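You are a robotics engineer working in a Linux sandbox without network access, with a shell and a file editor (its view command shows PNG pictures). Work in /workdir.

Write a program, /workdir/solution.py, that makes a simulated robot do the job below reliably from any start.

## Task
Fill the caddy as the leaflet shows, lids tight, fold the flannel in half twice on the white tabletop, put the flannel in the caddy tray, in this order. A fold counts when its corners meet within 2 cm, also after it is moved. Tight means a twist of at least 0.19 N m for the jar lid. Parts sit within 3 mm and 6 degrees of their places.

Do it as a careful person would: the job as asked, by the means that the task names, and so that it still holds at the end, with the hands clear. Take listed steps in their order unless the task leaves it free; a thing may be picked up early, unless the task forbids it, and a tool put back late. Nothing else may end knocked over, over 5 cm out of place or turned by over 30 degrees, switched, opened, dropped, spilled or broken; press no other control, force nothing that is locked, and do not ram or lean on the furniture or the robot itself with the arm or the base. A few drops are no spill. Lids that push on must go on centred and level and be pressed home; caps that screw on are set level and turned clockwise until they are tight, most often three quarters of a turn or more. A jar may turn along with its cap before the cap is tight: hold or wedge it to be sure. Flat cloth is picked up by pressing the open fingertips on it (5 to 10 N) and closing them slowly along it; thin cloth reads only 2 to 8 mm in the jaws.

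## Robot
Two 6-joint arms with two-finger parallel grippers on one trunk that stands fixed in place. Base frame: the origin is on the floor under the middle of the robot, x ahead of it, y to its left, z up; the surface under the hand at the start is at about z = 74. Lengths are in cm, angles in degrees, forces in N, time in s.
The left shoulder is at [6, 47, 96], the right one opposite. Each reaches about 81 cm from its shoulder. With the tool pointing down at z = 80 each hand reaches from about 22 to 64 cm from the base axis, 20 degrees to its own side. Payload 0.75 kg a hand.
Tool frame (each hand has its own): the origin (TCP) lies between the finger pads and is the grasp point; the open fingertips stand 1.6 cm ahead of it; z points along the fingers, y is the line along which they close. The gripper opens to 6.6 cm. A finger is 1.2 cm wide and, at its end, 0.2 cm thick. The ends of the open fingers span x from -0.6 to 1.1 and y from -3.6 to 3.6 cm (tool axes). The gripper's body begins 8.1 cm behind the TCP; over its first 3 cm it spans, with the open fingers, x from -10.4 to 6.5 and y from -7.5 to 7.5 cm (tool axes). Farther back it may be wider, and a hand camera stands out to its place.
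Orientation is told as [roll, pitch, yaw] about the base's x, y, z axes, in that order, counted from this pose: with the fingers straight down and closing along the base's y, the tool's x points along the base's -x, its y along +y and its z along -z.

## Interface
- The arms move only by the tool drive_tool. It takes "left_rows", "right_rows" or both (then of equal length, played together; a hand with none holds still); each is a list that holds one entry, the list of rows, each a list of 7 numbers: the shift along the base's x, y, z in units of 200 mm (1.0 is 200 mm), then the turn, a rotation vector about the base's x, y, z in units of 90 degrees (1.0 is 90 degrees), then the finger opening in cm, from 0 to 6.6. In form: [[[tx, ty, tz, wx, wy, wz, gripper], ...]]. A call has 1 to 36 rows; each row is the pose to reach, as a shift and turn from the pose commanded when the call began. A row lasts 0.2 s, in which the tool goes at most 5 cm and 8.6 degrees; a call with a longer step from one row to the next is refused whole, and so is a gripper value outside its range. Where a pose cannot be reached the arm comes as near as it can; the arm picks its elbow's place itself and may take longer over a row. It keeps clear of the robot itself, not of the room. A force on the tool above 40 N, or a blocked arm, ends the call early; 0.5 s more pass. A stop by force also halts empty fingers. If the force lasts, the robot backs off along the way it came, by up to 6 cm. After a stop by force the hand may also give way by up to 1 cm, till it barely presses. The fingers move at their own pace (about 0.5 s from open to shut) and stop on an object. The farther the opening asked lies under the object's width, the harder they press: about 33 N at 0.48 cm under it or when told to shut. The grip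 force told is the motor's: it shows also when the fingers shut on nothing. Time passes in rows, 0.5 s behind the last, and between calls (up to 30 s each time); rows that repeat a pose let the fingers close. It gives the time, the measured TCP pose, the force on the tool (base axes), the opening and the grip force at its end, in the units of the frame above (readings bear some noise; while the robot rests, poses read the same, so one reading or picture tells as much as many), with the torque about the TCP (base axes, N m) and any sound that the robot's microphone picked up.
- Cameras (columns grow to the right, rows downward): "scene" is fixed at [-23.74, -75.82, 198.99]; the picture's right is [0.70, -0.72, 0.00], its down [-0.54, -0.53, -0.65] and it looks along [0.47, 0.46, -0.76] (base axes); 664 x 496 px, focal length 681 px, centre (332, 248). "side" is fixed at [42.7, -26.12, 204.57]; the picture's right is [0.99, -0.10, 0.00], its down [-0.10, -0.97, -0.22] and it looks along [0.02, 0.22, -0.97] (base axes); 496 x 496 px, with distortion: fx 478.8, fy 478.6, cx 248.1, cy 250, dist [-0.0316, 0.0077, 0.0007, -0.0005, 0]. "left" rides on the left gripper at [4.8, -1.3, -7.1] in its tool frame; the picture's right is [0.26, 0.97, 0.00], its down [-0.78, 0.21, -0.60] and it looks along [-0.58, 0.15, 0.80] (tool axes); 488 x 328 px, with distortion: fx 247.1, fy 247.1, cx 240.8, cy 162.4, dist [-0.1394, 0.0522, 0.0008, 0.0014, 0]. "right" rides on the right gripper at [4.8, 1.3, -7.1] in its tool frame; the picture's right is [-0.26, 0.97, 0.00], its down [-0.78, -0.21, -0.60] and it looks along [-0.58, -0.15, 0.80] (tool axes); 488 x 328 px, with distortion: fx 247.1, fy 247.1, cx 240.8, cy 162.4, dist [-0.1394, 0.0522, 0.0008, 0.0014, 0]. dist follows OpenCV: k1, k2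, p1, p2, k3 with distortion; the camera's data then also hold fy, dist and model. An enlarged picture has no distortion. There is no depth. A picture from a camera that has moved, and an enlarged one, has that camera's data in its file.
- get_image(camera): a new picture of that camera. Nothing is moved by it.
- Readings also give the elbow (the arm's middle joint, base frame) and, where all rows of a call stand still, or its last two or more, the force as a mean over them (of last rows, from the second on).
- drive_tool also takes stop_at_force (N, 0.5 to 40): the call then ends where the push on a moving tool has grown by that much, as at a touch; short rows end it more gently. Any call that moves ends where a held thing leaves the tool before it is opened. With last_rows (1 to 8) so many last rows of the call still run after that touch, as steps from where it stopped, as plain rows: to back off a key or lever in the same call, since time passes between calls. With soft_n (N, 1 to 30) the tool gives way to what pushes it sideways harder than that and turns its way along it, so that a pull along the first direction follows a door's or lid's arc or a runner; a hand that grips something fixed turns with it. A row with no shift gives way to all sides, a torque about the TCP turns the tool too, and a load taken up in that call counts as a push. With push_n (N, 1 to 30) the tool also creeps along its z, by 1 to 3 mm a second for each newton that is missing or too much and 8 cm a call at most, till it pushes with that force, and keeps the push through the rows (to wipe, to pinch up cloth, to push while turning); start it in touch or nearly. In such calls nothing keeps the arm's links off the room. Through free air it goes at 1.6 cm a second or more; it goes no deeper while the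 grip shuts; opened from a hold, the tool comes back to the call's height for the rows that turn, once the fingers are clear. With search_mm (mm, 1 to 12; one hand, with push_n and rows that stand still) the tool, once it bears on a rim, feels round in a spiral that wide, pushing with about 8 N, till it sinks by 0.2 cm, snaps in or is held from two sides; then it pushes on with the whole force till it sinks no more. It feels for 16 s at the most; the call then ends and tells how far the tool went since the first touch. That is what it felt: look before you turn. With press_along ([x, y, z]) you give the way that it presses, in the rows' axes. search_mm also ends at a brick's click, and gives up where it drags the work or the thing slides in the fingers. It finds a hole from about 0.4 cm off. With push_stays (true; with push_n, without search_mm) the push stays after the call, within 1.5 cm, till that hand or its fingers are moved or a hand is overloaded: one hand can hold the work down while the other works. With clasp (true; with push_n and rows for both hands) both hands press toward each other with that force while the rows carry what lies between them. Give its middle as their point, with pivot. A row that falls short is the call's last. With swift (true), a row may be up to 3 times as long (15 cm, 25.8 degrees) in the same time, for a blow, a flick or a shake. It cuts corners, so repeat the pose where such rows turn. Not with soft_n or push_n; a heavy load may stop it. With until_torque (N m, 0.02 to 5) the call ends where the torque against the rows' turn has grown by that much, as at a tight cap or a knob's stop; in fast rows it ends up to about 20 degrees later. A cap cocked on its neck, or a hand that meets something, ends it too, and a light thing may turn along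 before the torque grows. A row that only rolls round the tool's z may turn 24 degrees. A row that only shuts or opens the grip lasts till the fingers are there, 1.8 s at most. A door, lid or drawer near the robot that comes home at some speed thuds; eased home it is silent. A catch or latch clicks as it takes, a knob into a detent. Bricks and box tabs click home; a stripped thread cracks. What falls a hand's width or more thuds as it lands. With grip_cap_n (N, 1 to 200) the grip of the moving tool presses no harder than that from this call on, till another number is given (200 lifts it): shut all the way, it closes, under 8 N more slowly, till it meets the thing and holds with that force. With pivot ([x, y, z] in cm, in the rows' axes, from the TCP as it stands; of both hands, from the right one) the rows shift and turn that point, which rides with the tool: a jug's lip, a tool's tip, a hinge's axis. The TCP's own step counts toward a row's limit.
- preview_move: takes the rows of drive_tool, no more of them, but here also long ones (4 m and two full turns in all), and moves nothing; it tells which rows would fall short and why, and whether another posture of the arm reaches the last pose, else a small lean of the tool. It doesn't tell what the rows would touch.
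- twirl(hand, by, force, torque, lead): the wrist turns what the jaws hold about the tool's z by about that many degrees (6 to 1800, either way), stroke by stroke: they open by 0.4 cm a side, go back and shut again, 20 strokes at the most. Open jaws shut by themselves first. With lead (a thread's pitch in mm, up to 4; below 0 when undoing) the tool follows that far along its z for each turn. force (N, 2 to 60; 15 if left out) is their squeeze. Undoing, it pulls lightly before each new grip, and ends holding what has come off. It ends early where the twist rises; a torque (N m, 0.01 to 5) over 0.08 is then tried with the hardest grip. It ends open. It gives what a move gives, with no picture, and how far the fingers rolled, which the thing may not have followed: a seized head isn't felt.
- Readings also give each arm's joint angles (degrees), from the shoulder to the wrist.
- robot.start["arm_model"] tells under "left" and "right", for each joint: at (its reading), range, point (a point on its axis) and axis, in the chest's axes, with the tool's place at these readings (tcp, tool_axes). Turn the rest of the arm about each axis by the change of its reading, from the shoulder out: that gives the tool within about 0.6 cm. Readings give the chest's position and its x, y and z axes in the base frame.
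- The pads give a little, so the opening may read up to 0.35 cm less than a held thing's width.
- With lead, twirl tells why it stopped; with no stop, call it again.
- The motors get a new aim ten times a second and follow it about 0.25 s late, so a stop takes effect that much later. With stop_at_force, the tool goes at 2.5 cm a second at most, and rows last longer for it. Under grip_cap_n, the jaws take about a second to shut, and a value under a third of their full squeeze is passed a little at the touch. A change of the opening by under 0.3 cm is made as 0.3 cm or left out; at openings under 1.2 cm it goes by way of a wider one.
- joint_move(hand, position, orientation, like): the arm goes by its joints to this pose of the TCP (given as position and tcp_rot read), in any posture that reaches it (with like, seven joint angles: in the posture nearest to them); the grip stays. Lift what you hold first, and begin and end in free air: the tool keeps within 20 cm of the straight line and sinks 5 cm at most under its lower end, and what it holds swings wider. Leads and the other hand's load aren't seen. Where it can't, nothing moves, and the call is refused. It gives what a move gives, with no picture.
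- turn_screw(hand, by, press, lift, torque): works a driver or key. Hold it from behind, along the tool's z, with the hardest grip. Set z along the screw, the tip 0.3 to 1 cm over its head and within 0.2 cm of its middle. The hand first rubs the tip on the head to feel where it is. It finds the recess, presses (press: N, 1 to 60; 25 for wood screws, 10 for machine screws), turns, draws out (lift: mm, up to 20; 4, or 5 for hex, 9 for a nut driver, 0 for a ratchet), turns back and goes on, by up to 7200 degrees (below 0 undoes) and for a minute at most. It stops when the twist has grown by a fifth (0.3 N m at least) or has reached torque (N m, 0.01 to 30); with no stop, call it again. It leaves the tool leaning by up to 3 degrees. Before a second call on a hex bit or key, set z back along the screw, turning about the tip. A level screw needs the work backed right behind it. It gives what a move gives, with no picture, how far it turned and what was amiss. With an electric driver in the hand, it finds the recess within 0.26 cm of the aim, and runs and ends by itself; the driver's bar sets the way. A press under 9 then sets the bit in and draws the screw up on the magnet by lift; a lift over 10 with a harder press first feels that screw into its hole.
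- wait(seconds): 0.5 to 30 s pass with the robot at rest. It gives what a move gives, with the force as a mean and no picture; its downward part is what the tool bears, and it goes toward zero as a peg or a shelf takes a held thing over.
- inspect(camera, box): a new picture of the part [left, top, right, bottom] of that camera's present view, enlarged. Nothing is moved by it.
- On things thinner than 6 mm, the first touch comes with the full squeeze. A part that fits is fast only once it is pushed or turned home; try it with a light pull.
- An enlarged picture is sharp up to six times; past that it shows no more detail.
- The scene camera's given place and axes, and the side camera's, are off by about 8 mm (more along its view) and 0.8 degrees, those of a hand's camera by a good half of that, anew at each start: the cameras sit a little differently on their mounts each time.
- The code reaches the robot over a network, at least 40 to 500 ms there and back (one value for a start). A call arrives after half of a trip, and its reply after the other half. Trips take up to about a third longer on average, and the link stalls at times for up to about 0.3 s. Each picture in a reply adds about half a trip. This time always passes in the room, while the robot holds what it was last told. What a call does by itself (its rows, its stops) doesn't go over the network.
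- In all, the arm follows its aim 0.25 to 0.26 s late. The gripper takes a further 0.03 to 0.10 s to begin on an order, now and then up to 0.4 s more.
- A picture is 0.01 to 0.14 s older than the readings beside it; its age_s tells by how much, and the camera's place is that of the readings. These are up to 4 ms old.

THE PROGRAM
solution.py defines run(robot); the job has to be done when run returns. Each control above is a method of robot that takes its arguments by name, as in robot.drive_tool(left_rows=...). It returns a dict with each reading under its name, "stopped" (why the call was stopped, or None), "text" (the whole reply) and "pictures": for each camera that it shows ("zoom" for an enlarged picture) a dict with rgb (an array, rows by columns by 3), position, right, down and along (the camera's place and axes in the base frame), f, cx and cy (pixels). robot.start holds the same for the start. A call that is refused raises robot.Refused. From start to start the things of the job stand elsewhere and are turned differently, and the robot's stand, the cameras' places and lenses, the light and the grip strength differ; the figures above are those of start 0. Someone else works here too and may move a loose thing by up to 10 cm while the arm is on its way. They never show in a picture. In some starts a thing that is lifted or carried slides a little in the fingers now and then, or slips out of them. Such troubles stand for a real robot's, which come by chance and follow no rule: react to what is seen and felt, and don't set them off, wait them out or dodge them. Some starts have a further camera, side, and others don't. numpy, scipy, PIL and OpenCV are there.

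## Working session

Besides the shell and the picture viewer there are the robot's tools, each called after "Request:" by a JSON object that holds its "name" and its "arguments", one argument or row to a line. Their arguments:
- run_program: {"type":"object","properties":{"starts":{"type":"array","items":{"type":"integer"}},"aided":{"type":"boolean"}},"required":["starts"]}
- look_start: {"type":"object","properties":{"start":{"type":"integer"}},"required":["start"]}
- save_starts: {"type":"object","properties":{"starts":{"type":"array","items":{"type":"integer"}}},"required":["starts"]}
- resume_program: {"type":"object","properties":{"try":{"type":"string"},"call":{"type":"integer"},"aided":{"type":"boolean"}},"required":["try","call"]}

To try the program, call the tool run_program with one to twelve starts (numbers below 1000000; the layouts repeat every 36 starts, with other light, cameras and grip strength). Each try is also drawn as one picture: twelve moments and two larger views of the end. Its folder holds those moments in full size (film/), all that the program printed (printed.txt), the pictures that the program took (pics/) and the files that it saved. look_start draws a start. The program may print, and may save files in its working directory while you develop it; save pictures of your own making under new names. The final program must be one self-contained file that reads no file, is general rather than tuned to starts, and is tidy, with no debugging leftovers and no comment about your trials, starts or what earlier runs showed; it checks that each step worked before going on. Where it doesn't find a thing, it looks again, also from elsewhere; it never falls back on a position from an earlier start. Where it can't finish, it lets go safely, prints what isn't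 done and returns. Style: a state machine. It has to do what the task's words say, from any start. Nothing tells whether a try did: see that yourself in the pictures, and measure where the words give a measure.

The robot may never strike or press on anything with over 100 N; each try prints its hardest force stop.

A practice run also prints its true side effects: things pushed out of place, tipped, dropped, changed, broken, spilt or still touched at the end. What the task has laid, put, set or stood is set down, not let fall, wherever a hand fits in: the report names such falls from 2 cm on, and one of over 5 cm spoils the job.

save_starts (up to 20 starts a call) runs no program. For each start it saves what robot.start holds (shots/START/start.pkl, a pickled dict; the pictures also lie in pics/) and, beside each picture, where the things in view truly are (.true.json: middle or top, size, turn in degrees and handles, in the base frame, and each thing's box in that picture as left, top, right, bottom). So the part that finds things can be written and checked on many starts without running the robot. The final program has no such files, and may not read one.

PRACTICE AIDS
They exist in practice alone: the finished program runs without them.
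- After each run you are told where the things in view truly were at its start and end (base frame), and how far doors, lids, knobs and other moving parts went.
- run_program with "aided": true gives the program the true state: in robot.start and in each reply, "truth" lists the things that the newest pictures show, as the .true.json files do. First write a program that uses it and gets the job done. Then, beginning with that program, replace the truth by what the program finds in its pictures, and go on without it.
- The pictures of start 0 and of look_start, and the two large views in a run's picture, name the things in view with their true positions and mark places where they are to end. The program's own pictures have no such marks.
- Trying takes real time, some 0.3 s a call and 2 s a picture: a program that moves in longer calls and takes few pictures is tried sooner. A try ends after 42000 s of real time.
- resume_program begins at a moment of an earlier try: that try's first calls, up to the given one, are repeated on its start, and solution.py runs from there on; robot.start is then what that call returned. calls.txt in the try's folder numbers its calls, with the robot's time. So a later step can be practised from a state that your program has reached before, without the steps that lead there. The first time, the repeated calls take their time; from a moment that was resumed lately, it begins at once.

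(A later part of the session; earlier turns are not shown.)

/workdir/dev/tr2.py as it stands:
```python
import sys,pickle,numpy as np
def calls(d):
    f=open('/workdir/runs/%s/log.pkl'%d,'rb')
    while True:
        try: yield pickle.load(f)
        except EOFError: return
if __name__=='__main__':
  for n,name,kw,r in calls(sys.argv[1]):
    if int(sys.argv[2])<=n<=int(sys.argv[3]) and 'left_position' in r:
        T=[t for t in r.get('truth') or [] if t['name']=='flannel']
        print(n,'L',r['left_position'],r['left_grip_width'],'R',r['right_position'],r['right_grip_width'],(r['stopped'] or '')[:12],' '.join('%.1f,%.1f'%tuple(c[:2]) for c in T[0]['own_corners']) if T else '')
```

Request:
{"name": "run_program", "arguments": {
  "starts": [10021,10022,10023,10024,10025,10026,10027,10028,10029,10030,10031,10032],
  "aided": true
}}

```text
start 10021: the program ran to its end; ended at 983 s after 572 calls; force stops 0; side effects: none; picture: runs/161_start10021/film.png
truly, at the start (base frame, cm): caddy middle [45.5, -25.8, 75.5], turned 95.0 degrees; soaking jar middle [28.3, 6.7, 76.8], turned 172.0 degrees; ring sieve middle [31.4, 43.4, 76.3], turned -8.0 degrees; silver wash bottle middle [33.2, 36.8, 78.5], turned 70.0 degrees; eye loupe middle [44.3, 30.1, 76.2], turned -42.0 degrees; ring brush middle [30.8, 31.2, 78.5], turned -62.0 degrees; jar lid middle [32.1, 51.1, 74.7], turned -140.0 degrees; bottle cap middle [47.9, 37.6, 75.0], turned -164.0 degrees; flannel middle [50.6, 4.7, 74.2], its own corners [[34.6, 17.9, 74.1], [37.1, -10.8, 74.3], [65.8, -8.6, 75.6], [64.3, 20.2, 74.1]], 96% lying open; white tabletop top [56.2, 7.5, 74.0], turned -90.0 degrees; caddy tray top [40.9, -26.1, 74.8], turned 95.0 degrees; leaflet middle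 [74.9, -2.4, 87.3], turned -90.0 degrees
truly, at the end (base frame, cm): caddy middle [45.3, -25.9, 75.5], turned 95.0 degrees; soaking jar middle [55.7, -31.4, 77.6], turned 41.0 degrees; ring sieve middle [55.6, -31.4, 77.5], turned 137.0 degrees; silver wash bottle middle [57.1, -24.1, 79.3], turned -19.0 degrees; eye loupe middle [56.7, -17.5, 77.0], turned 134.0 degrees; ring brush middle [51.9, -21.3, 79.3], turned -151.0 degrees; jar lid middle [55.7, -31.4, 80.0], turned -128.0 degrees; bottle cap middle [57.1, -24.1, 83.4], turned 171.0 degrees; flannel middle [41.2, -27.0, 75.2], its own corners [[34.3, -34.1, 74.9], [35.1, -34.5, 75.6], [35.5, -34.5, 75.2], [34.1, -34.6, 75.0]], 26% lying open; white tabletop top [56.2, 7.5, 74.0], turned -90.0 degrees; caddy tray top [40.7, -26.3, 74.8], turned 95.0 degrees
done

start 10022: the program ran to its end; ended at 1074 s after 593 calls; force stops 0; side effects: none; picture: runs/161_start10022/film.png
truly, at the start (base frame, cm): caddy middle [39.5, -23.8, 75.5], turned 174.0 degrees; soaking jar middle [23.0, 31.6, 76.8], turned 161.0 degrees; ring sieve middle [39.6, 33.9, 76.3], turned -44.0 degrees; silver wash bottle middle [34.7, 41.0, 78.5], turned -141.0 degrees; eye loupe middle [46.8, 48.8, 76.2], turned -111.0 degrees; ring brush middle [41.1, 44.5, 78.5], turned -77.0 degrees; jar lid middle [26.5, 46.4, 74.7], turned 137.0 degrees; bottle cap middle [22.4, 11.1, 75.0], turned -45.0 degrees; flannel middle [41.9, 11.6, 74.2], its own corners [[25.8, 24.5, 74.1], [28.5, -3.8, 74.3], [58.0, -1.4, 74.1], [55.5, 27.1, 74.1]], 97% lying open; white tabletop top [51.2, 12.5, 74.0], turned -90.0 degrees; caddy tray top [39.0, -28.4, 74.8], turned 174.0 degrees
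truly, at the end (base frame, cm): caddy middle [39.5, -23.8, 75.5], turned 174.0 degrees; soaking jar middle [46.8, -14.5, 77.6], turned -13.0 degrees; ring sieve middle [46.7, -14.4, 77.5], turned 162.0 degrees; silver wash bottle middle [39.9, -11.8, 79.3], turned 143.0 degrees; eye loupe middle [33.3, -11.1, 77.0], turned -123.0 degrees; ring brush middle [36.2, -16.4, 79.3], turned -147.0 degrees; jar lid middle [46.8, -14.5, 80.0], turned -38.0 degrees; bottle cap middle [39.9, -11.8, 83.4], turned 25.0 degrees; flannel middle [38.9, -28.2, 75.2], its own corners [[44.7, -36.3, 74.9], [45.3, -35.7, 75.5], [45.7, -35.2, 75.2], [45.4, -35.5, 75.0]], 26% lying open; white tabletop top [51.2, 12.5, 74.0], turned -90.0 degrees; caddy tray top [39.0, -28.4, 74.8], turned 174.0 degrees
done

start 10023: the program ran to its end; ended at 1078 s after 674 calls; force stops 0; side effects: none; picture: runs/161_start10023/film.png
truly, at the start (base frame, cm): caddy middle [40.8, -27.4, 75.5], turned 94.0 degrees; soaking jar middle [53.3, 26.9, 76.8], turned -82.0 degrees; ring sieve middle [28.7, 30.4, 76.3], turned -65.0 degrees; silver wash bottle middle [30.9, -2.3, 78.5], turned 114.0 degrees; eye loupe middle [49.2, 48.7, 76.2], turned 84.0 degrees; ring brush middle [50.5, 43.9, 78.5], turned -67.0 degrees; jar lid middle [35.7, 48.7, 74.7], turned 28.0 degrees; bottle cap middle [43.0, 26.5, 75.0], turned 8.0 degrees; flannel middle [48.2, 4.5, 74.2], its own corners [[31.9, 17.2, 74.1], [34.9, -11.2, 74.3], [64.5, -8.3, 74.1], [61.6, 20.2, 74.1]], 96% lying open; white tabletop top [56.2, 7.5, 74.0], turned -90.0 degrees; caddy tray top [36.3, -27.7, 74.8], turned 94.0 degrees
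truly, at the end (base frame, cm): caddy middle [40.9, -27.4, 75.5], turned 94.0 degrees; soaking jar middle [51.2, -33.0, 77.6], turned 116.0 degrees; ring sieve middle [51.3, -33.0, 77.5], turned 101.0 degrees; silver wash bottle middle [52.8, -25.7, 79.3], turned 123.0 degrees; eye loupe middle [52.3, -19.1, 77.0], turned -67.0 degrees; ring brush middle [47.5, -22.9, 79.3], turned 167.0 degrees; jar lid middle [51.2, -33.0, 80.0], turned -87.0 degrees; bottle cap middle [52.8, -25.7, 83.4], turned -51.0 degrees; flannel middle [36.5, -28.0, 75.2], its own corners [[29.0, -34.6, 74.9], [29.0, -34.4, 75.6], [29.9, -34.9, 75.2], [29.0, -34.9, 75.1]], 25% lying open; white tabletop top [56.2, 7.5, 74.0], turned -90.0 degrees; caddy tray top [36.3, -27.7, 74.8], turned 94.0 degrees
seat: the lid has swung in the fingers
seat: the cap is not in the jaws
done

start 10024: the program ran to its end; ended at 1086 s after 578 calls; force stops 0; side effects: none; picture: runs/161_start10024/film.png
truly, at the start (base frame, cm): caddy middle [51.3, -32.5, 75.5], turned -94.0 degrees; soaking jar middle [38.0, 27.4, 76.8], turned -117.0 degrees; ring sieve middle [43.7, 44.2, 76.3], turned -139.0 degrees; silver wash bottle middle [29.2, 22.9, 78.5], turned -161.0 degrees; eye loupe middle [49.2, 34.4, 76.2], turned -169.0 degrees; ring brush middle [33.6, 37.5, 78.5], turned -94.0 degrees; jar lid middle [28.6, 29.8, 74.7], turned 79.0 degrees; bottle cap middle [33.9, 53.4, 75.0], turned 145.0 degrees; flannel middle [48.2, 4.5, 74.2], its own corners [[31.9, 17.2, 74.1], [34.9, -11.2, 74.3], [64.5, -8.3, 74.1], [61.6, 20.2, 74.1]], 96% lying open; white tabletop top [56.2, 7.5, 74.0], turned -90.0 degrees; caddy tray top [55.9, -32.8, 74.8], turned -94.0 degrees
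truly, at the end (base frame, cm): caddy middle [51.3, -32.5, 75.5], turned -94.0 degrees; soaking jar middle [41.8, -25.3, 77.6], turned 9.0 degrees; ring sieve middle [41.9, -25.4, 77.5], turned -26.0 degrees; silver wash bottle middle [39.3, -32.4, 79.3], turned 151.0 degrees; eye loupe middle [38.8, -38.9, 77.0], turned 119.0 degrees; ring brush middle [44.0, -35.9, 79.3], turned -89.0 degrees; jar lid middle [41.8, -25.3, 80.0], turned 70.0 degrees; bottle cap middle [39.3, -32.4, 83.4], turned 51.0 degrees; flannel middle [56.3, -33.1, 75.2], its own corners [[48.0, -38.8, 74.9], [48.2, -37.9, 75.7], [48.8, -39.0, 75.2], [47.7, -38.9, 75.1]], 26% lying open; white tabletop top [56.2, 7.5, 74.0], turned -90.0 degrees; caddy tray top [55.9, -32.8, 74.8], turned -94.0 degrees; leaflet middle [78.1, -8.0, 87.3], turned -90.0 degrees
done

start 10025: the program ran to its end; ended at 1072 s after 599 calls; force stops 0; side effects: none; picture: runs/161_start10025/film.png
truly, at the start (base frame, cm): caddy middle [46.0, -31.0, 75.5], turned -77.0 degrees; soaking jar middle [61.1, 40.4, 76.8], turned 134.0 degrees; ring sieve middle [56.3, 22.7, 76.3], turned 109.0 degrees; silver wash bottle middle [36.4, 49.0, 78.5], turned 91.0 degrees; eye loupe middle [43.2, 35.5, 76.2], turned -102.0 degrees; ring brush middle [37.1, 38.1, 78.5], turned -125.0 degrees; jar lid middle [30.2, 21.7, 74.7], turned 19.0 degrees; bottle cap middle [31.8, 35.5, 75.0], turned -167.0 degrees; flannel middle [50.7, 4.0, 74.2], its own corners [[34.2, 16.3, 74.1], [37.8, -12.0, 74.3], [67.4, -8.5, 74.4], [63.7, 20.0, 74.1]], 97% lying open; white tabletop top [56.2, 7.5, 74.0], turned -90.0 degrees; caddy tray top [50.4, -30.0, 74.8], turned -77.0 degrees
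truly, at the end (base frame, cm): caddy middle [46.0, -31.0, 75.5], turned -77.0 degrees; soaking jar middle [34.7, -27.1, 77.6], turned -30.0 degrees; ring sieve middle [34.6, -27.1, 77.5], turned -102.0 degrees; silver wash bottle middle [34.4, -34.6, 79.3], turned 9.0 degrees; eye loupe middle [36.0, -40.9, 77.0], turned -161.0 degrees; ring brush middle [40.0, -36.6, 79.3], turned -100.0 degrees; jar lid middle [34.7, -27.1, 80.0], turned 31.0 degrees; bottle cap middle [34.4, -34.6, 83.4], turned 46.0 degrees; flannel middle [50.7, -29.9, 75.2], its own corners [[43.7, -37.1, 74.9], [45.3, -37.8, 75.6], [45.8, -38.1, 75.3], [43.5, -37.5, 75.0]], 28% lying open; white tabletop top [56.2, 7.5, 74.0], turned -90.0 degrees; caddy tray top [50.4, -30.0, 74.8], turned -77.0 degrees
seat: the jar is not where it was
done

start 10026: the program ran to its end; ended at 1019 s after 578 calls; force stops 0; side effects: none; picture: runs/161_start10026/film.png
truly, at the start (base frame, cm): caddy middle [44.5, -30.5, 75.5], turned -67.0 degrees; soaking jar middle [37.9, 36.3, 76.8], turned -117.0 degrees; ring sieve middle [50.6, 37.3, 76.3], turned 74.0 degrees; silver wash bottle middle [57.1, 29.5, 78.5], turned 10.0 degrees; eye loupe middle [28.6, 10.4, 76.2], turned 101.0 degrees; ring brush middle [38.5, 45.5, 78.5], turned -67.0 degrees; jar lid middle [28.3, 46.5, 74.7], turned -106.0 degrees; bottle cap middle [35.1, 51.2, 75.0], turned -34.0 degrees; flannel middle [50.1, 4.4, 74.2], its own corners [[33.8, 17.2, 74.1], [36.9, -11.3, 74.3], [66.0, -8.5, 75.0], [63.4, 20.1, 74.1]], 97% lying open; white tabletop top [56.2, 7.5, 74.0], turned -90.0 degrees; caddy tray top [48.8, -28.8, 74.8], turned -67.0 degrees
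truly, at the end (base frame, cm): caddy middle [44.5, -30.6, 75.5], turned -67.0 degrees; soaking jar middle [32.7, -28.5, 77.6], turned 29.0 degrees; ring sieve middle [32.8, -28.5, 77.5], turned 173.0 degrees; silver wash bottle middle [33.7, -35.9, 79.3], turned -33.0 degrees; eye loupe middle [36.3, -42.0, 77.0], turned 102.0 degrees; ring brush middle [39.5, -37.0, 79.3], turned -42.0 degrees; jar lid middle [32.7, -28.5, 80.0], turned 155.0 degrees; bottle cap middle [33.7, -35.9, 83.4], turned -138.0 degrees; flannel middle [49.1, -28.8, 75.2], its own corners [[45.1, -37.9, 74.9], [45.7, -37.8, 75.7], [45.9, -37.9, 75.2], [45.2, -38.3, 75.0]], 26% lying open; white tabletop top [56.2, 7.5, 74.0], turned -90.0 degrees; caddy tray top [48.7, -28.8, 74.8], turned -67.0 degrees
seat: the lid is not where it was
done

start 10027: the program ran to its end; ended at 1108 s after 673 calls; force stops 0; side effects: none; picture: runs/161_start10027/film.png
truly, at the start (base frame, cm): caddy middle [42.9, -26.8, 75.5], turned 72.0 degrees; soaking jar middle [46.1, 28.6, 76.8], turned 1.0 degrees; ring sieve middle [42.8, 37.4, 76.3], turned -128.0 degrees; silver wash bottle middle [37.6, 22.7, 78.5], turned 158.0 degrees; eye loupe middle [47.1, 54.6, 76.2], turned -9.0 degrees; ring brush middle [49.8, 47.4, 78.5], turned -78.0 degrees; jar lid middle [33.1, 42.3, 74.7], turned -77.0 degrees; bottle cap middle [27.5, 23.8, 75.0], turned 15.0 degrees; flannel middle [47.4, 6.7, 74.2], its own corners [[30.4, 18.4, 74.1], [35.1, -9.8, 74.3], [64.4, -5.1, 74.1], [59.8, 23.2, 74.1]], 97% lying open; white tabletop top [56.2, 7.5, 74.0], turned -90.0 degrees; caddy tray top [38.5, -25.3, 74.8], turned 72.0 degrees
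truly, at the end (base frame, cm): caddy middle [42.9, -26.8, 75.5], turned 72.0 degrees; soaking jar middle [50.5, -35.9, 77.6], turned -120.0 degrees; ring sieve middle [50.3, -35.9, 77.5], turned 120.0 degrees; silver wash bottle middle [54.6, -29.7, 79.3], turned 112.0 degrees; eye loupe middle [56.6, -23.4, 77.0], turned -144.0 degrees; ring brush middle [50.8, -25.1, 79.3], turned 128.0 degrees; jar lid middle [50.5, -35.9, 80.0], turned 5.0 degrees; bottle cap middle [54.6, -29.7, 83.4], turned -23.0 degrees; flannel middle [38.4, -26.0, 75.2], its own corners [[28.8, -29.5, 74.9], [30.0, -30.2, 75.7], [30.3, -30.6, 75.3], [28.8, -30.0, 75.2]], 27% lying open; white tabletop top [56.2, 7.5, 74.0], turned -90.0 degrees; caddy tray top [38.5, -25.3, 74.8], turned 72.0 degrees
hand_over: the sieve is not where it was
done

start 10028: the program ran to its end; ended at 801 s after 441 calls; force stops 0; side effects: none; picture: runs/161_start10028/film.png
truly, at the start (base frame, cm): caddy middle [38.1, -32.7, 75.5], turned -70.0 degrees; soaking jar middle [22.0, -1.2, 76.8], turned 49.0 degrees; ring sieve middle [48.7, 48.6, 76.3], turned -50.0 degrees; silver wash bottle middle [37.4, 53.2, 78.5], turned 144.0 degrees; eye loupe middle [44.5, 36.2, 76.2], turned -50.0 degrees; ring brush middle [32.3, 47.7, 78.5], turned -55.0 degrees; jar lid middle [24.7, 30.0, 74.7], turned 173.0 degrees; bottle cap middle [21.8, 7.6, 75.0], turned -155.0 degrees; flannel middle [44.4, 8.5, 74.2], its own corners [[28.7, 22.0, 74.1], [30.4, -6.5, 74.3], [60.1, -5.1, 74.1], [58.5, 23.6, 74.1]], 97% lying open; white tabletop top [51.2, 7.5, 74.0], turned -90.0 degrees; caddy tray top [42.5, -31.1, 74.8], turned -70.0 degrees
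truly, at the end (base frame, cm): caddy middle [38.1, -32.7, 75.5], turned -70.0 degrees; soaking jar middle [26.5, -30.1, 77.6], turned -58.0 degrees; silver wash bottle middle [27.1, -37.5, 79.3], turned 55.0 degrees; eye loupe middle [29.7, -43.0, 78.4], turned -103.0 degrees; ring brush middle [32.3, 47.7, 78.5], turned -55.0 degrees; jar lid middle [26.5, -30.1, 80.0], turned 173.0 degrees; bottle cap middle [27.1, -37.5, 83.4], turned 74.0 degrees; flannel middle [44.4, 8.5, 74.2], its own corners [[28.7, 22.0, 74.1], [30.4, -6.5, 74.3], [60.1, -5.1, 74.1], [58.5, 23.6, 74.1]], 97% lying open; white tabletop top [51.2, 7.5, 74.0], turned -90.0 degrees; caddy tray top [42.5, -31.1, 74.8], turned -70.0 degrees; supply carton middle [75.5, 47.0, 79.0], turned -87.0 degrees
seat: the loupe has swung in the fingers
secure: the loupe does not sit right
secure: the loupe does not sit right
secure: the loupe does not sit right
not done: seat the loupe, seat the brush, fold the flannel once, fold it again, put it in the tray

start 10029: the program ran to its end; ended at 1081 s after 571 calls; force stops 0; side effects: none; picture: runs/161_start10029/film.png
truly, at the start (base frame, cm): caddy middle [39.7, -29.6, 75.5], turned 15.0 degrees; soaking jar middle [31.7, 21.8, 76.8], turned 30.0 degrees; ring sieve middle [27.0, 7.2, 76.3], turned -28.0 degrees; silver wash bottle middle [39.2, 30.1, 78.5], turned 151.0 degrees; eye loupe middle [56.8, 28.0, 76.2], turned 35.0 degrees; ring brush middle [43.5, 36.0, 78.5], turned -54.0 degrees; jar lid middle [35.2, 38.6, 74.7], turned 11.0 degrees; bottle cap middle [48.3, 28.7, 75.0], turned 127.0 degrees; flannel middle [48.2, 4.5, 74.2], its own corners [[31.9, 17.2, 74.1], [34.9, -11.2, 74.3], [64.5,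 -8.3, 74.1], [61.6, 20.2, 74.1]], 96% lying open; white tabletop top [56.2, 7.5, 74.0], turned -90.0 degrees; caddy tray top [38.6, -25.2, 74.8], turned 15.0 degrees
truly, at the end (base frame, cm): caddy middle [39.7, -29.6, 75.5], turned 15.0 degrees; soaking jar middle [35.9, -40.9, 77.6], turned 162.0 degrees; ring sieve middle [35.8, -40.9, 77.5], turned 119.0 degrees; silver wash bottle middle [43.5, -41.1, 79.3], turned 23.0 degrees; eye loupe middle [49.9, -39.4, 77.0], turned -158.0 degrees; ring brush middle [45.3, -35.4, 79.3], turned 116.0 degrees; jar lid middle [35.9, -40.9, 80.0], turned -60.0 degrees; bottle cap middle [43.5, -41.1, 83.4], turned 36.0 degrees; flannel middle [38.8, -25.6, 75.2], its own corners [[46.6, -31.8, 74.9], [47.0, -30.4, 75.7], [47.1, -30.1, 75.3], [47.4, -31.2, 74.9]], 27% lying open; white tabletop top [56.2, 7.5, 74.0], turned -90.0 degrees; caddy tray top [38.5, -25.2, 74.8], turned 15.0 degrees
done

start 10030: the program ran to its end; ended at 1134 s after 592 calls; force stops 0; side effects: none; picture: runs/161_start10030/film.png
truly, at the start (base frame, cm): caddy middle [39.9, -27.0, 75.5], turned 110.0 degrees; soaking jar middle [36.4, 55.4, 76.8], turned 158.0 degrees; ring sieve middle [34.0, 30.5, 76.3], turned -14.0 degrees; silver wash bottle middle [23.8, 21.4, 78.5], turned -2.0 degrees; eye loupe middle [53.1, 37.9, 76.2], turned -2.0 degrees; ring brush middle [38.7, 38.2, 78.5], turned -99.0 degrees; jar lid middle [34.2, 44.4, 74.7], turned -96.0 degrees; bottle cap middle [33.0, 37.0, 75.0], turned -108.0 degrees; flannel middle [45.4, 9.7, 74.2], its own corners [[28.8, 22.0, 74.1], [32.6, -6.3, 74.3], [62.0, -2.7, 74.1], [58.3, 25.8, 74.1]], 97% lying open; white tabletop top [51.2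, 12.5, 74.0], turned -90.0 degrees; caddy tray top [35.6, -28.5, 74.8], turned 110.0 degrees; leaflet middle [73.2, -5.1, 87.3], turned -91.0 degrees
truly, at the end (base frame, cm): caddy middle [39.9, -27.0, 75.5], turned 110.0 degrees; soaking jar middle [51.4, -29.6, 77.6], turned 7.0 degrees; ring sieve middle [51.3, -29.6, 77.5], turned 136.0 degrees; silver wash bottle middle [50.9, -22.1, 79.3], turned -51.0 degrees; eye loupe middle [48.7, -15.9, 77.0], turned -73.0 degrees; ring brush middle [45.1, -20.8, 79.3], turned 163.0 degrees; jar lid middle [51.4, -29.6, 80.0], turned -126.0 degrees; bottle cap middle [50.9, -22.1, 83.4], turned 94.0 degrees; flannel middle [36.7, -29.1, 75.2], its own corners [[31.4, -37.5, 74.9], [31.9, -37.4, 75.6], [32.3, -37.5, 75.2], [31.6, -37.9, 75.0]], 26% lying open; white tabletop top [51.2, 12.5, 74.0], turned -90.0 degrees; caddy tray top [35.6, -28.5, 74.8], turned 110.0 degrees
done

start 10031: the program ran to its end; ended at 946 s after 559 calls; force stops 1, the hardest at 40 N; side effects: none; picture: runs/161_start10031/film.png
truly, at the start (base frame, cm): caddy middle [40.3, -25.1, 75.5], turned -88.0 degrees; soaking jar middle [28.9, 2.8, 76.8], turned 64.0 degrees; ring sieve middle [38.7, 31.3, 76.3], turned 133.0 degrees; silver wash bottle middle [55.7, 54.4, 78.5], turned 117.0 degrees; eye loupe middle [42.4, 47.9, 76.2], turned 176.0 degrees; ring brush middle [27.4, 40.9, 78.5], turned -87.0 degrees; jar lid middle [33.7, 47.4, 74.7], turned 44.0 degrees; bottle cap middle [39.1, 40.4, 75.0], turned -102.0 degrees; flannel middle [48.2, 4.5, 74.2], its own corners [[31.9, 17.2, 74.1], [34.9, -11.2, 74.3], [64.5, -8.3, 74.1], [61.6, 20.2, 74.1]], 96% lying open; white tabletop top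 [56.2, 7.5, 74.0], turned -90.0 degrees; caddy tray top [44.9, -25.0, 74.8], turned -88.0 degrees; leaflet middle [76.6, -2.0, 87.3], turned -93.0 degrees
truly, at the end (base frame, cm): caddy middle [40.3, -25.1, 75.5], turned -88.0 degrees; soaking jar middle [30.0, -19.0, 77.6], turned -93.0 degrees; ring sieve middle [30.0, -19.0, 77.5], turned -73.0 degrees; silver wash bottle middle [28.3, -26.3, 79.3], turned 19.0 degrees; eye loupe middle [28.5, -33.0, 77.0], turned 89.0 degrees; ring brush middle [33.4, -29.4, 79.3], turned -82.0 degrees; jar lid middle [30.0, -19.0, 80.0], turned 16.0 degrees; bottle cap middle [28.3, -26.3, 83.4], turned -152.0 degrees; flannel middle [45.2, -25.5, 75.3], its own corners [[37.8, -32.4, 74.9], [38.3, -32.2, 75.7], [39.0, -32.3, 75.3], [37.6, -32.6, 75.0]], 26% lying open; white tabletop top [56.2, 7.5, 74.0], turned -90.0 degrees; caddy tray top [44.9, -25.0, 74.8], turned -88.0 degrees
done

start 10032: the program ran to its end; ended at 1138 s after 594 calls; force stops 0; side effects: none; picture: runs/161_start10032/film.png
truly, at the start (base frame, cm): caddy middle [41.0, -18.3, 75.5], turned -94.0 degrees; soaking jar middle [53.4, 39.1, 76.8], turned 55.0 degrees; ring sieve middle [40.0, 40.4, 76.3], turned -135.0 degrees; silver wash bottle middle [34.7, 30.1, 78.5], turned 76.0 degrees; eye loupe middle [27.0, 28.4, 76.2], turned -163.0 degrees; ring brush middle [44.6, 45.9, 78.5], turned -76.0 degrees; jar lid middle [24.5, 47.9, 74.7], turned -68.0 degrees; bottle cap middle [24.0, 10.5, 75.0], turned 90.0 degrees; flannel middle [43.2, 9.5, 74.2], its own corners [[26.9, 22.2, 74.1], [29.9, -6.2, 74.3], [59.5, -3.3, 74.1], [56.6, 25.2, 74.1]], 96% lying open; white tabletop top [51.2, 12.5, 74.0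], turned -90.0 degrees; caddy tray top [45.6, -18.6, 74.8], turned -94.0 degrees; leaflet middle [72.6, -6.8, 87.3], turned -92.0 degrees
truly, at the end (base frame, cm): caddy middle [41.0, -18.3, 75.5], turned -94.0 degrees; soaking jar middle [31.4, -11.2, 77.6], turned -118.0 degrees; ring sieve middle [31.4, -11.3, 77.5], turned -20.0 degrees; silver wash bottle middle [28.9, -18.2, 79.3], turned 26.0 degrees; eye loupe middle [28.5, -24.8, 77.0], turned 150.0 degrees; ring brush middle [33.7, -21.8, 79.4], turned -92.0 degrees; jar lid middle [31.4, -11.2, 80.0], turned -52.0 degrees; bottle cap middle [28.9, -18.2, 83.4], turned 1.0 degrees; flannel middle [36.0, 10.8, 74.5], its own corners [[47.0, 7.7, 74.1], [36.2, -0.3, 74.4], [38.6, 0.4, 74.1], [47.1, 7.5, 74.3]], 35% lying open; white tabletop top [51.2, 12.5, 74.0], turned -90.0 degrees; caddy tray top [45.6, -18.6, 74.8], turned -94.0 degrees
fold_twice: the flannel is not where it was
view_flannel: the flannel's corners do not meet
view_flannel: the flannel's corners do not meet
view_flannel: the flannel's corners do not meet
not done: fold it again, put it in the tray
```

```bash
cd /workdir; cat dev/c2.sh; dev/c2.sh 161 2>&1 | cut -c1-420; grep -h TROUBLE runs/161_*/debug.txt | cut -c1-120
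```

```text
#!/bin/bash
# compact cloth results of a run
cd /workdir; for d in runs/$1*; do echo -n "${d#runs/*start}: "; tr '\n' ' ' < $d/debug.txt | grep -oE "gaps \[[^]]*\]|grip [0-9.]+ Q|clamp [0-9.]+ Q-tip( [-0-9.]+){3}|seen err( [-0-9.]+){2}|Q-tip( [-0-9.]+){3} Emoved( [-0-9.]+){2}|end SPREAD [0-9.]+ Q-E( [-0-9.]+){3}|scoop [0-9.]+|AGAIN|true( [0-9]+\.[0-9]){4}|TRAY [^|]*|tray SPREAD [0-9.]+|TROUBLE [0-9]+" | awk '/gaps/{g=$0;next} {if(g)printf "%s|",g; g=""; printf "%s|",$0}' | sed 's/SPREAD //g; s/  */ /g'; echo; done
10021: gaps [0.2 0.5]|grip 0.27 Q|clamp 0.24 Q-tip -2.5 -2.0 2.1|seen err -0.1 -0.0|Q-tip 0.3 -1.9 2.6 Emoved 1.4 0.9|end 1.49 Q-E -0.4 0.9 0.4|scoop 0.48|AGAIN|true 9.7 10.3 10.9 10.9|TRAY [1. 0.] (-1, 0, 0) UNCURL -30.0 |tray 1.42|
10022: gaps [0.2 0.5]|grip 0.28 Q|clamp 0.24 Q-tip -2.0 -2.6 2.3|seen err -0.8 0.2|Q-tip 1.1 -2.5 2.9 Emoved 0.7 0.5|end 1.14 Q-E 0.2 0.4 0.4|scoop 0.37|true 9.3 10.2 10.3 10.3|TRAY [1. 0.] (-1, 0, 0) UNCURL -22.0 |tray 1.73|
10023: TROUBLE 211|TROUBLE 363|gaps [0.2 0.4]|grip 0.26 Q|clamp 0.26 Q-tip -2.4 -2.2 2.1|seen err -0.1 0.1|Q-tip 0.3 -2.0 2.6 Emoved 0.9 1.0|end 1.62 Q-E -0.5 0.4 0.9|scoop 0.39|true 8.5 9.5 10.1 10.3|TRAY [ 1. -0.] (-1, 0, 0) UNCURL -30.0 |tray 1.10|
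10024: gaps [0.2 0.5]|grip 0.26 Q|clamp 0.26 Q-tip -3.1 -1.8 2.5|seen err 0.3 0.2|Q-tip -0.2 -1.9 2.9 Emoved 0.8 0.9|end 1.09 Q-E -0.5 0.3 0.5|scoop 0.42|true 7.8 9.4 9.9 10.3|TRAY [-1. -0.] (-1, 0, 0) UNCURL -30.0 |tray 1.35|
10025: TROUBLE 77|gaps [0.7 0.9]|grip 0.26 Q|clamp 0.22 Q-tip -1.9 -0.1 2.1|seen err -0.6 -0.5|Q-tip 1.0 -0.4 2.8 Emoved 0.9 0.7|end 2.55 Q-E 0.4 2.2 0.5|scoop 0.33|true 9.1 9.9 9.9 9.9|TRAY [-1. 0.] (-1, 0, 0) UNCURL -30.0 |tray 2.40|
10026: TROUBLE 174|gaps [0.2 0.3]|grip 0.23 Q|clamp 0.27 Q-tip -2.6 -1.9 2.3|seen err -0.1 -0.1|Q-tip 0.1 -1.9 2.9 Emoved 1.1 0.7|end 0.94 Q-E -0.2 0.5 0.5|scoop 0.42|true 9.0 9.7 10.3 10.4|TRAY [-1. 0.] (-1, 0, 0) UNCURL -30.0 |tray 1.00|
10027: TROUBLE 102|gaps [0.2 0.4]|grip 0.25 Q|clamp 0.25 Q-tip -2.7 -2.4 2.1|seen err 0.3 0.7|Q-tip -0.0 -2.4 2.6 Emoved 1.2 0.9|end 1.55 Q-E -0.3 1.2 0.4|scoop 0.39|true 9.0 9.7 10.5 10.5|TRAY [1. 0.] (-1, 0, 0) UNCURL -30.0 |tray 1.90|
10028: TROUBLE 350|TROUBLE 421|TROUBLE 428|TROUBLE 435|
10029: gaps [0.3 0.5]|grip 0.26 Q|clamp 0.24 Q-tip -2.4 -1.2 2.2|seen err 0.0 -0.5|Q-tip 0.1 -1.2 2.7 Emoved 1.1 0.8|end 1.22 Q-E -0.2 0.9 0.5|scoop 0.36|true 9.2 9.9 10.6 10.5|TRAY [-1. -0.] (-1, 0, 0) UNCURL -14.0 |tray 1.82|
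10030: gaps [0.3 0.6]|grip 0.27 Q|clamp 0.25 Q-tip -2.7 -1.3 2.6|seen err -0.4 -0.2|Q-tip 0.3 -1.4 3.1 Emoved 1.0 0.6|end 1.19 Q-E -0.6 0.6 0.4|scoop 0.50|AGAIN|true 8.7 9.6 10.5 10.5|TRAY [1. 0.] (-1, 0, 0) UNCURL -30.0 |tray 0.95|
10031: gaps [0.3 0.5]|grip 0.22 Q|clamp 0.24 Q-tip -2.1 -1.6 2.0|seen err -0.5 -0.0|Q-tip 0.9 -1.9 2.5 Emoved 0.8 0.9|end 1.68 Q-E -0.4 1.1 0.5|scoop 0.41|true 8.6 9.3 10.2 10.4|TRAY [-1. -0.] (-1, 0, 0) UNCURL -30.0 |tray 1.46|
10032: gaps [0.2 0.6]|grip 0.22 Q|clamp 0.22 Q-tip -1.7 -4.1 0.9|TROUBLE 538|TROUBLE 557|TROUBLE 564|TROUBLE 589|
TROUBLE 211 seat the lid has swung in the fingers [(array([ 30.1 ,  42.15, 102.41]), 6.6), (array([ 51.53, -32.87,  84.0
TROUBLE 363 seat the cap is not in the jaws [(array([ 30.04,  42.13, 102.24]), 3.83), (array([26.51,  0.71, 75.78]), 0.0
TROUBLE 77 seat the jar is not where it was [(array([ 29.95,  41.92, 102.22]), 6.59), (array([26.32, -0.02, 83.26]), 6.5
TROUBLE 174 seat the lid is not where it was [(array([ 30.11,  42.13, 102.15]), 6.57), (array([26.78, -0.46, 79.15]), 6.
TROUBLE 102 hand_over the sieve is not where it was [(array([42.54, 37.85, 82.34]), 6.61), (array([ 50.65, -35.39,  84.4
TROUBLE 350 seat the loupe has swung in the fingers [(array([ 30.01,  42.12, 102.29]), 5.7), (array([ 28.68, -44.16,  83
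TROUBLE 421 secure the loupe does not sit right [(array([ 47.88,  33.63, 101.16]), 5.7), (array([ 28.73, -44.39,  83.39]
TROUBLE 428 secure the loupe does not sit right [(array([ 47.88,  33.63, 101.15]), 5.7), (array([ 29.03, -44.42,  83.52]
TROUBLE 435 secure the loupe does not sit right [(array([ 47.9 ,  33.63, 101.14]), 5.7), (array([ 29.07, -44.27,  83.51]
TROUBLE 538 fold_twice the flannel is not where it was [(array([33.96, 15.52, 83.79]), 0.22), (array([34.06,  3.87, 83.4
TROUBLE 557 view_flannel the flannel's corners do not meet [(array([ 36.3 ,  10.84, 102.95]), 3.01), (array([ 28.13, -49
TROUBLE 564 view_flannel the flannel's corners do not meet [(array([ 36.21,  11.09, 103.  ]), 3.01), (array([ 28.12, -49
TROUBLE 589 view_flannel the flannel's corners do not meet [(array([ 33.61,  37.97, 102.78]), 3.01), (array([ 36.42, -22
```

```bash
cd /workdir && grep -n -E "loupe|TROUBLE|^low|^down" runs/161_start10028/debug.txt | grep -v survey | sed -n '/pick left loupe/,$p' | cut -c1-230 | head -50; echo; grep -n -E " lid|TROUBLE| cap|gripped" runs/161_start10023/debug.txt | grep -v survey | sed -n '/pick right lid/,/pick left loupe/p' | cut -c1-230 | head -60
```

```text
159:pick left loupe [ 1.8   0.   -0.28 -1.16] fit [ 0.05 -0.03 -0.05] 0.9 53
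161:hold loupe 3.73 [-0.03  0.03  0.05 -0.09 -0.08] [0.03 0.02 0.04 0.51 0.48] 0.81 39
162:hold loupe 3.73 [-0.01 -0.   -0.01 -0.08  0.09] [0.03 0.02 0.05 0.54 0.55] 0.76 37
164:pick right loupe [1.64 0.   1.16 1.18] fit [-0.11 -0.03  0.44] 0.88 53
166:hold loupe 3.92 [-0.12 -0.06 -0.04 -0.12 -0.87] [0.03 0.02 0.05 0.46 0.5 ] 0.84 46
167:hold loupe 3.92 [-0.03 -0.    0.02 -0.04  0.38] [0.03 0.02 0.05 0.49 0.54] 0.75 41
169:hold loupe 3.92 [-0.01  0.   -0.   -0.12  0.16] [0.03 0.02 0.05 0.41 0.67] 0.8 43
170:low [ 0.04 -0.    0.05  0.08 -0.05  0.02] [0.05 0.05 0.08 0.22 0.18 0.16] 0.98 153
171:touch loupe 0.01 0.2 [ 0.24  0.13 -0.25] [ 2.2  1.9 11.5] 3.9
172:swing loupe [5.18] 0.52 29 [(np.float64(-8.5), 0.9), (np.float64(-4.8), 1.0), (np.float64(-2.8), 1.4), (np.float64(-1.3), 2.1), (np.float64(-0.3), 2.0), (np.float64(1.5), 1.9), (np.float64(4.9), 2.7), (np.float64(5.2), 2.8), (
174:TROUBLE 350 seat the loupe has swung in the fingers [(array([ 30.01,  42.12, 102.29]), 5.7), (array([ 28.68, -44.16,  83.59]), 3.88)]
175:TRUE eye loupe [  7.41 -12.38   7.  ] [29.0, -43.9, 81.0] 6 [78.5, 83.5]
176:hold loupe 3.79 [-0.06  0.02 -0.07  0.02 -0.66] [0.07 0.05 0.11 0.67 1.3 ] 0.27 14
184:pick right loupe [1.64 0.   1.17 1.17] fit [-0.12 -0.    0.43] 0.85 53
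186:hold loupe 3.7 [-0.08 -0.02  0.02  0.09 -0.71] [0.03 0.02 0.05 0.45 0.54] 0.87 45
187:hold loupe 3.7 [-0.03 -0.01  0.02 -0.04  0.51] [0.05 0.03 0.05 0.55 0.7 ] 0.81 39
189:hold loupe 3.7 [-0.   -0.   -0.01 -0.05  0.18] [0.04 0.02 0.05 0.5  0.73] 0.75 36
190:low [ 0.16  0.08  0.01  0.03 -0.11  0.09] [0.05 0.05 0.08 0.22 0.18 0.16] 0.98 143
191:touch loupe 0.16 0.25 [ 0.12  0.04 -0.2 ] [ 0.4  0.  14.6] 4.3
192:swing loupe [-3.26] 0.49 25 [(np.float64(-7.3), 1.0), (np.float64(-4.8), 1.8), (np.float64(-3.3), 2.5), (np.float64(-2.2), 2.4), (np.float64(-1.1), 1.7), (np.float64(2.0), 1.4), (np.float64(2.9), 1.1), (np.float64(6.0), 1.0), 
193:hold loupe 3.64 [-0.04  0.03  0.04  0.04  0.94] [0.06 0.03 0.09 0.63 1.2 ] 0.47 21
194:low [ 0.09  0.04  0.06  0.06 -0.05  0.01] [0.06 0.05 0.08 0.22 0.19 0.18] 0.99 137
195:touch loupe 0.0 0.13 [ 0.15  0.09 -0.32] [-1.1  1.1 14.8] 4.6
196:swing loupe [5.34] 0.5 24 [(np.float64(-8.4), 0.9), (np.float64(-5.9), 0.6), (np.float64(-4.0), 0.7), (np.float64(0.2), 1.6), (np.float64(1.4), 1.9), (np.float64(2.6), 2.1), (np.float64(3.4), 1.8), (np.float64(5.3), 2.4), (np.
197:hold loupe 3.62 [-0.05  0.07 -0.06 -0.25 -0.46] [0.08 0.04 0.08 0.66 1.31] 0.49 23
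198:low [ 0.09  0.04  0.06  0.08 -0.06 -0.05] [0.05 0.05 0.09 0.22 0.19 0.17] 0.97 136
199:touch loupe 0.05 0.06 [ 0.2   0.2  -0.39] [ 0.   1.4 12.4] 4.8
200:enter loupe 0.05 0.24 [ 0.33  0.39 -0.56] [-1.1  4.2 17. ]
201:down 0.41 -0.2 [0.58 0.68 0.21] [-0.1  8.5 23.6]
202:low [ 0.11  0.01  0.05  0.08 -0.03  0.05] [0.06 0.12 0.09 0.2  0.17 0.2 ] 1.0 199
203:seated loupe [-0.11 -0.01 -0.05] [0. 0.] [0.3 0.3 0.4 2.  2. ] 0.0 0
205:TROUBLE 421 secure the loupe does not sit right [(array([ 47.88,  33.63, 101.16]), 5.7), (array([ 28.73, -44.39,  83.39]), 6.59)]
206:TRUE eye loupe [  6.81 -11.42   4.4 ] [29.7, -43.0, 78.4] 32 [75.3, 81.6]
207:low [ 0.1   0.01  0.04  0.07 -0.03  0.05] [0.06 0.12 0.09 0.2  0.17 0.2 ] 1.0 203
208:seated loupe [-0.27  0.04 -0.14] [-0.19 -0.49] [0.17 0.18 0.34 1.78 1.88] 0.07 3
210:TROUBLE 428 secure the loupe does not sit right [(array([ 47.88,  33.63, 101.15]), 5.7), (array([ 29.03, -44.42,  83.52]), 6.59)]
211:TRUE eye loupe [  6.81 -11.42   4.4 ] [29.7, -43.0, 78.4] 32 [75.3, 81.6]
212:low [ 0.11  0.03  0.06  0.08 -0.02  0.06] [0.06 0.12 0.09 0.2  0.17 0.2 ] 1.0 202
213:seated loupe [-0.11 -0.03 -0.06] [0. 0.] [0.3 0.3 0.4 2.  2. ] 0.0 0
215:TROUBLE 435 secure the loupe does not sit right [(array([ 47.9 ,  33.63, 101.14]), 5.7), (array([ 29.07, -44.27,  83.51]), 6.59)]
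216:TRUE eye loupe [  6.81 -11.42   4.4 ] [29.7, -43.0, 78.4] 32 [75.3, 81.6]
222:TRUE eye loupe [  6.81 -11.42   4.4 ] [29.7, -43.0, 78.4] 32 [75.3, 81.6]

91:pick right lid [ 1.11  0.   -0.11  0.04] fit [-0.01  0.03 -0.04] 0.85 61
92:gripped 5.51 0.15 [-0.01  0.09  0.11]
93:hold lid 5.51 [-0.02  0.03 -0.02 -0.16 -0.3 ] [0.02 0.02 0.05 0.61 1.44] 0.95 63
94:hold lid 5.51 [ 0.01  0.01 -0.01 -0.04 -0.11] [0.02 0.02 0.05 0.61 1.39] 1.0 66
96:hold lid 5.51 [-0.01  0.    0.   -0.01  0.09] [0.02 0.02 0.05 0.62 1.4 ] 0.98 65
98:enter lid 0.03 0.67 [ 0.33  0.07 -0.13] [-0.6 -0.2 12.9]
99:swing lid [7.61] 0.91 53 [(np.float64(-8.0), 0.0), (np.float64(-5.8), 0.1), (np.float64(-2.9), 0.3), (np.float64(1.3), 1.3), (np.float64(3.2), 2.0), (np.float64(6.7), 6.4), (np.float64(7.3), 6.5), (np.float64(7.6), 6.7), (np.fl
101:TROUBLE 211 seat the lid has swung in the fingers [(array([ 30.1 ,  42.15, 102.41]), 6.6), (array([ 51.53, -32.87,  84.06]), 5.51)]
102:TRUE jar lid [ -6.34 -10.38   8.8 ] [51.7, -33.0, 82.8] 9 [81.5, 84.1]
103:hold lid 5.51 [-0.04 -0.01 -0.01 -0.22  1.2 ] [0.02 0.02 0.05 0.6  1.31] 0.91 52
111:pick right lid [ 1.11  0.   -0.11  0.04] fit [ 0.03  0.   -0.1 ] 0.85 61
112:gripped 5.47 0.1 [-0.03 -0.02 -0.05]
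113:hold lid 5.47 [ 0.01  0.04 -0.18 -0.16 -0.27] [0.02 0.02 0.05 0.62 1.42] 0.94 61
114:hold lid 5.47 [ 0.02  0.01 -0.01 -0.02  0.09] [0.02 0.02 0.04 0.61 1.37] 0.97 62
116:hold lid 5.47 [-0.01  0.    0.    0.02  0.2 ] [0.02 0.02 0.04 0.61 1.38] 0.94 60
118:enter lid 0.04 0.26 [ 0.05  0.03 -0.54] [ 2.1  1.1 12.3]
150:seated lid [-0.1   0.03  0.04] [-0.42 -0.02] [0.02 0.03 0.05 1.62 1.4 ] 0.97 70
151:TRUE jar lid [-6.31 -9.98  6.  ] [51.2, -33.0, 80.0] 0 [79.3, 80.8]
154:gripped 2.96 0.06 [0.12 0.12 0.02]
165:UNDER cap 7.35
166:pick left cap [ 1.76  0.   -0.51 -0.9 ] fit [-0.12  0.03  0.11] 1.0 48
167:gripped 2.12 0.08 [ 0.01  0.02 -0.12]
168:hold cap 2.12 [-0.03 -0.08  0.04  0.07 -0.04] [0.07 0.04 0.11 0.7  1.95] 0.89 16
169:hold cap 2.12 [ 0.01 -0.02 -0.03  0.02  0.05] [0.06 0.04 0.1  0.69 1.94] 1.0 18
171:pick right cap [1.72 0.   0.9  0.95] fit [ 0.23  0.54 -0.1 ] 0.98 47
172:gripped 0.0 0.09 [-0.09 -0.02 -0.17]
174:TROUBLE 363 seat the cap is not in the jaws [(array([ 30.04,  42.13, 102.24]), 3.83), (array([26.51,  0.71, 75.78]), 0.0)]
175:TRUE bottle cap [33.07  9.82  1.  ] [28.7, 4.9, 75.0] 0 [74.0, 75.9]
182:pick right cap [1.72 0.   1.16 0.95] fit [ 0.03 -0.04 -0.07] 0.96 46
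183:gripped 2.07 0.07 [ 0.08  0.05 -0.13]
184:hold cap 2.07 [ 0.02  0.05 -0.02 -0.07  0.08] [0.06 0.03 0.09 0.69 1.91] 1.0 21
185:hold cap 2.07 [ 0.01  0.01 -0.01 -0.02  0.04] [0.06 0.03 0.09 0.69 1.91] 1.0 21
187:hold cap 2.07 [-0. -0.  0.  0. -0.] [0.06 0.03 0.09 0.69 1.91] 1.0 21
189:enter cap 0.02 -0.12 [-0.08 -0.   -0.92] [1.1 0.7 4.3]
197:seated cap [-0.02  0.02  0.05] [-0.18 -0.09] [0.04 0.04 0.14 1.42 1.48] 1.0 48
198:TRUE bottle cap [  0.87 -11.99   9.4 ] [52.8, -25.7, 83.4] 0 [82.4, 84.3]
201:gripped 3.93 0.03 [ 0.27 -0.01 -0.13]
206:gripped 3.93 0.02 [0.02 0.09 0.24]
220:gripped 1.46 0.04 [ 0.14 -0.14  0.19]
225:gripped 1.45 0.03 [0.02 0.24 0.21]
276:TRUE jar lid [-6.3  -9.88  6.  ] [51.2, -33.0, 80.0] 0 [79.3, 80.8]
278:TRUE bottle cap [  0.87 -11.99   9.4 ] [52.8, -25.7, 83.4] 0 [82.4, 84.3]
```

```bash
cd /workdir && ls runs/161_start10028/*.jpg | sed 's/.*\///' | sed -n '48,80p' | tr '\n' ' '; cat dev/pm.sh; cat dev/tr3.py; sed -n 1,22p runs/161_start10028/debug.txt | cut -c1-200 | tail -8; grep TRUE runs/161_start10028/debug.txt | head
```

```text
048_pick_loupe.jpg 049_hold_loupe.jpg 050_hold_loupe.jpg 051_hold_loupe.jpg 052_caddy_.jpg 053_swing_loupe.jpg 054_trouble_.jpg 055_trouble_.jpg 056_trouble_.jpg 057_hold_loupe.jpg 058_pick_loupe.jpg 059_hold_loupe.jpg 060_hold_loupe.jpg 061_hold_loupe.jpg 062_caddy_.jpg 063_swing_loupe.jpg 064_hold_loupe.jpg 065_caddy_.jpg 066_swing_loupe.jpg 067_hold_loupe.jpg 068_caddy_.jpg 069_done_loupe.jpg 070_caddy_.jpg 071_trouble_.jpg 072_trouble_.jpg 073_trouble_.jpg 074_done_loupe.jpg 075_caddy_.jpg 076_trouble_.jpg 077_trouble_.jpg 078_trouble_.jpg 079_done_loupe.jpg 080_caddy_.jpg #!/bin/bash
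# usage: pm.sh height cols file...   (files relative to runs/)
cd /workdir; h=$1; c=$2; shift 2; python3 - <<P
import glob,cv2,numpy as np
ims=[]
for n in "$*".split():
    for f in sorted(glob.glob('runs/'+n)):
        im=cv2.imread(f); H=$h; W=H*7//5; s=min(H/im.shape[0],W/im.shape[1]); im=cv2.resize(im,None,fx=s,fy=s,interpolation=cv2.INTER_AREA); o=np.zeros((H,W,3),np.uint8); o[:im.shape[0],:im.shape[1]]=im[:H,:W]
        cv2.putText(o,f.split('start')[1].replace('pics/','')[:-4],(3,14),0,.5,(0,200,255),1); ims.append(o)
while len(ims)%$c: ims.append(ims[0]*0)
cv2.imwrite('view/m.png',np.vstack([np.hstack(ims[i:i+$c]) for i in range(0,len(ims),$c)]))
P
import sys; sys.path.insert(0,'/workdir/dev')
from tr2 import calls
s=sys.argv[4] if len(sys.argv)>4 else 'left'
for n,name,kw,r in calls(sys.argv[1]):
    if int(sys.argv[2])<=n<=int(sys.argv[3]) and s+'_position' in r:
        print(n,len(kw.get(s+'_rows',[[]])[0]),r[s+'_position'],r[s+'_tcp_rot'],r[s+'_grip_width'],'F',r[s+'_contact_force'],'M',r[s+'_moment'],'q',r[s+'_joint angles'],(r['stopped'] or '')[:18])
misfit [1.06 1.39 1.95 0.84 0.66 2.31 2.84] [ 37.86 -33.1  -70.21]
calib right [ 24.69 -31.    92.65] 5.0 0.97 343
misfit [0.88 1.56 2.18 1.19 0.59 2.54 2.74 2.67] [ 37.87 -33.1  -70.07]
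misfit [0.88 1.56 2.18 1.19 0.59 2.54 2.74 2.67] [ 37.87 -33.1  -70.07]
misfit [0.88 1.56 2.18 1.19 0.59 2.54 2.74 2.67] [ 37.87 -33.1  -70.07]
calib left [ 35.47 -12.09  91.17] 9.0 0.84 237
misfit [0.89 1.56 2.18 1.19 0.59 2.54 2.75 2.66 0.2 ] [ 37.93 -33.24 -70.31]
calib left [ 20.04 -20.48 100.31] 9.0 0.99 224
TRUE soaking jar [-6.47 -9.88  3.6 ] [26.6, -30.0, 77.6] 0 [74.8, 80.4]
TRUE ring sieve [ -6.48 -10.2    3.5 ] [26.3, -30.1, 77.5] 0 [75.2, 79.9]
TRUE jar lid [ -6.41 -10.01   6.  ] [26.5, -30.1, 80.0] 0 [79.3, 80.8]
TRUE silver wash bottle [  0.84 -12.01   5.3 ] [27.1, -37.6, 79.3] 0 [74.8, 83.8]
TRUE bottle cap [  0.84 -12.01   9.4 ] [27.1, -37.5, 83.4] 0 [82.4, 84.3]
TRUE eye loupe [  7.41 -12.38   7.  ] [29.0, -43.9, 81.0] 6 [78.5, 83.5]
TRUE eye loupe [  6.81 -11.42   4.4 ] [29.7, -43.0, 78.4] 32 [75.3, 81.6]
TRUE eye loupe [  6.81 -11.42   4.4 ] [29.7, -43.0, 78.4] 32 [75.3, 81.6]
TRUE eye loupe [  6.81 -11.42   4.4 ] [29.7, -43.0, 78.4] 32 [75.3, 81.6]
TRUE soaking jar [ -6.41 -10.01   3.6 ] [26.5, -30.1, 77.6] 0 [74.8, 80.4]
```

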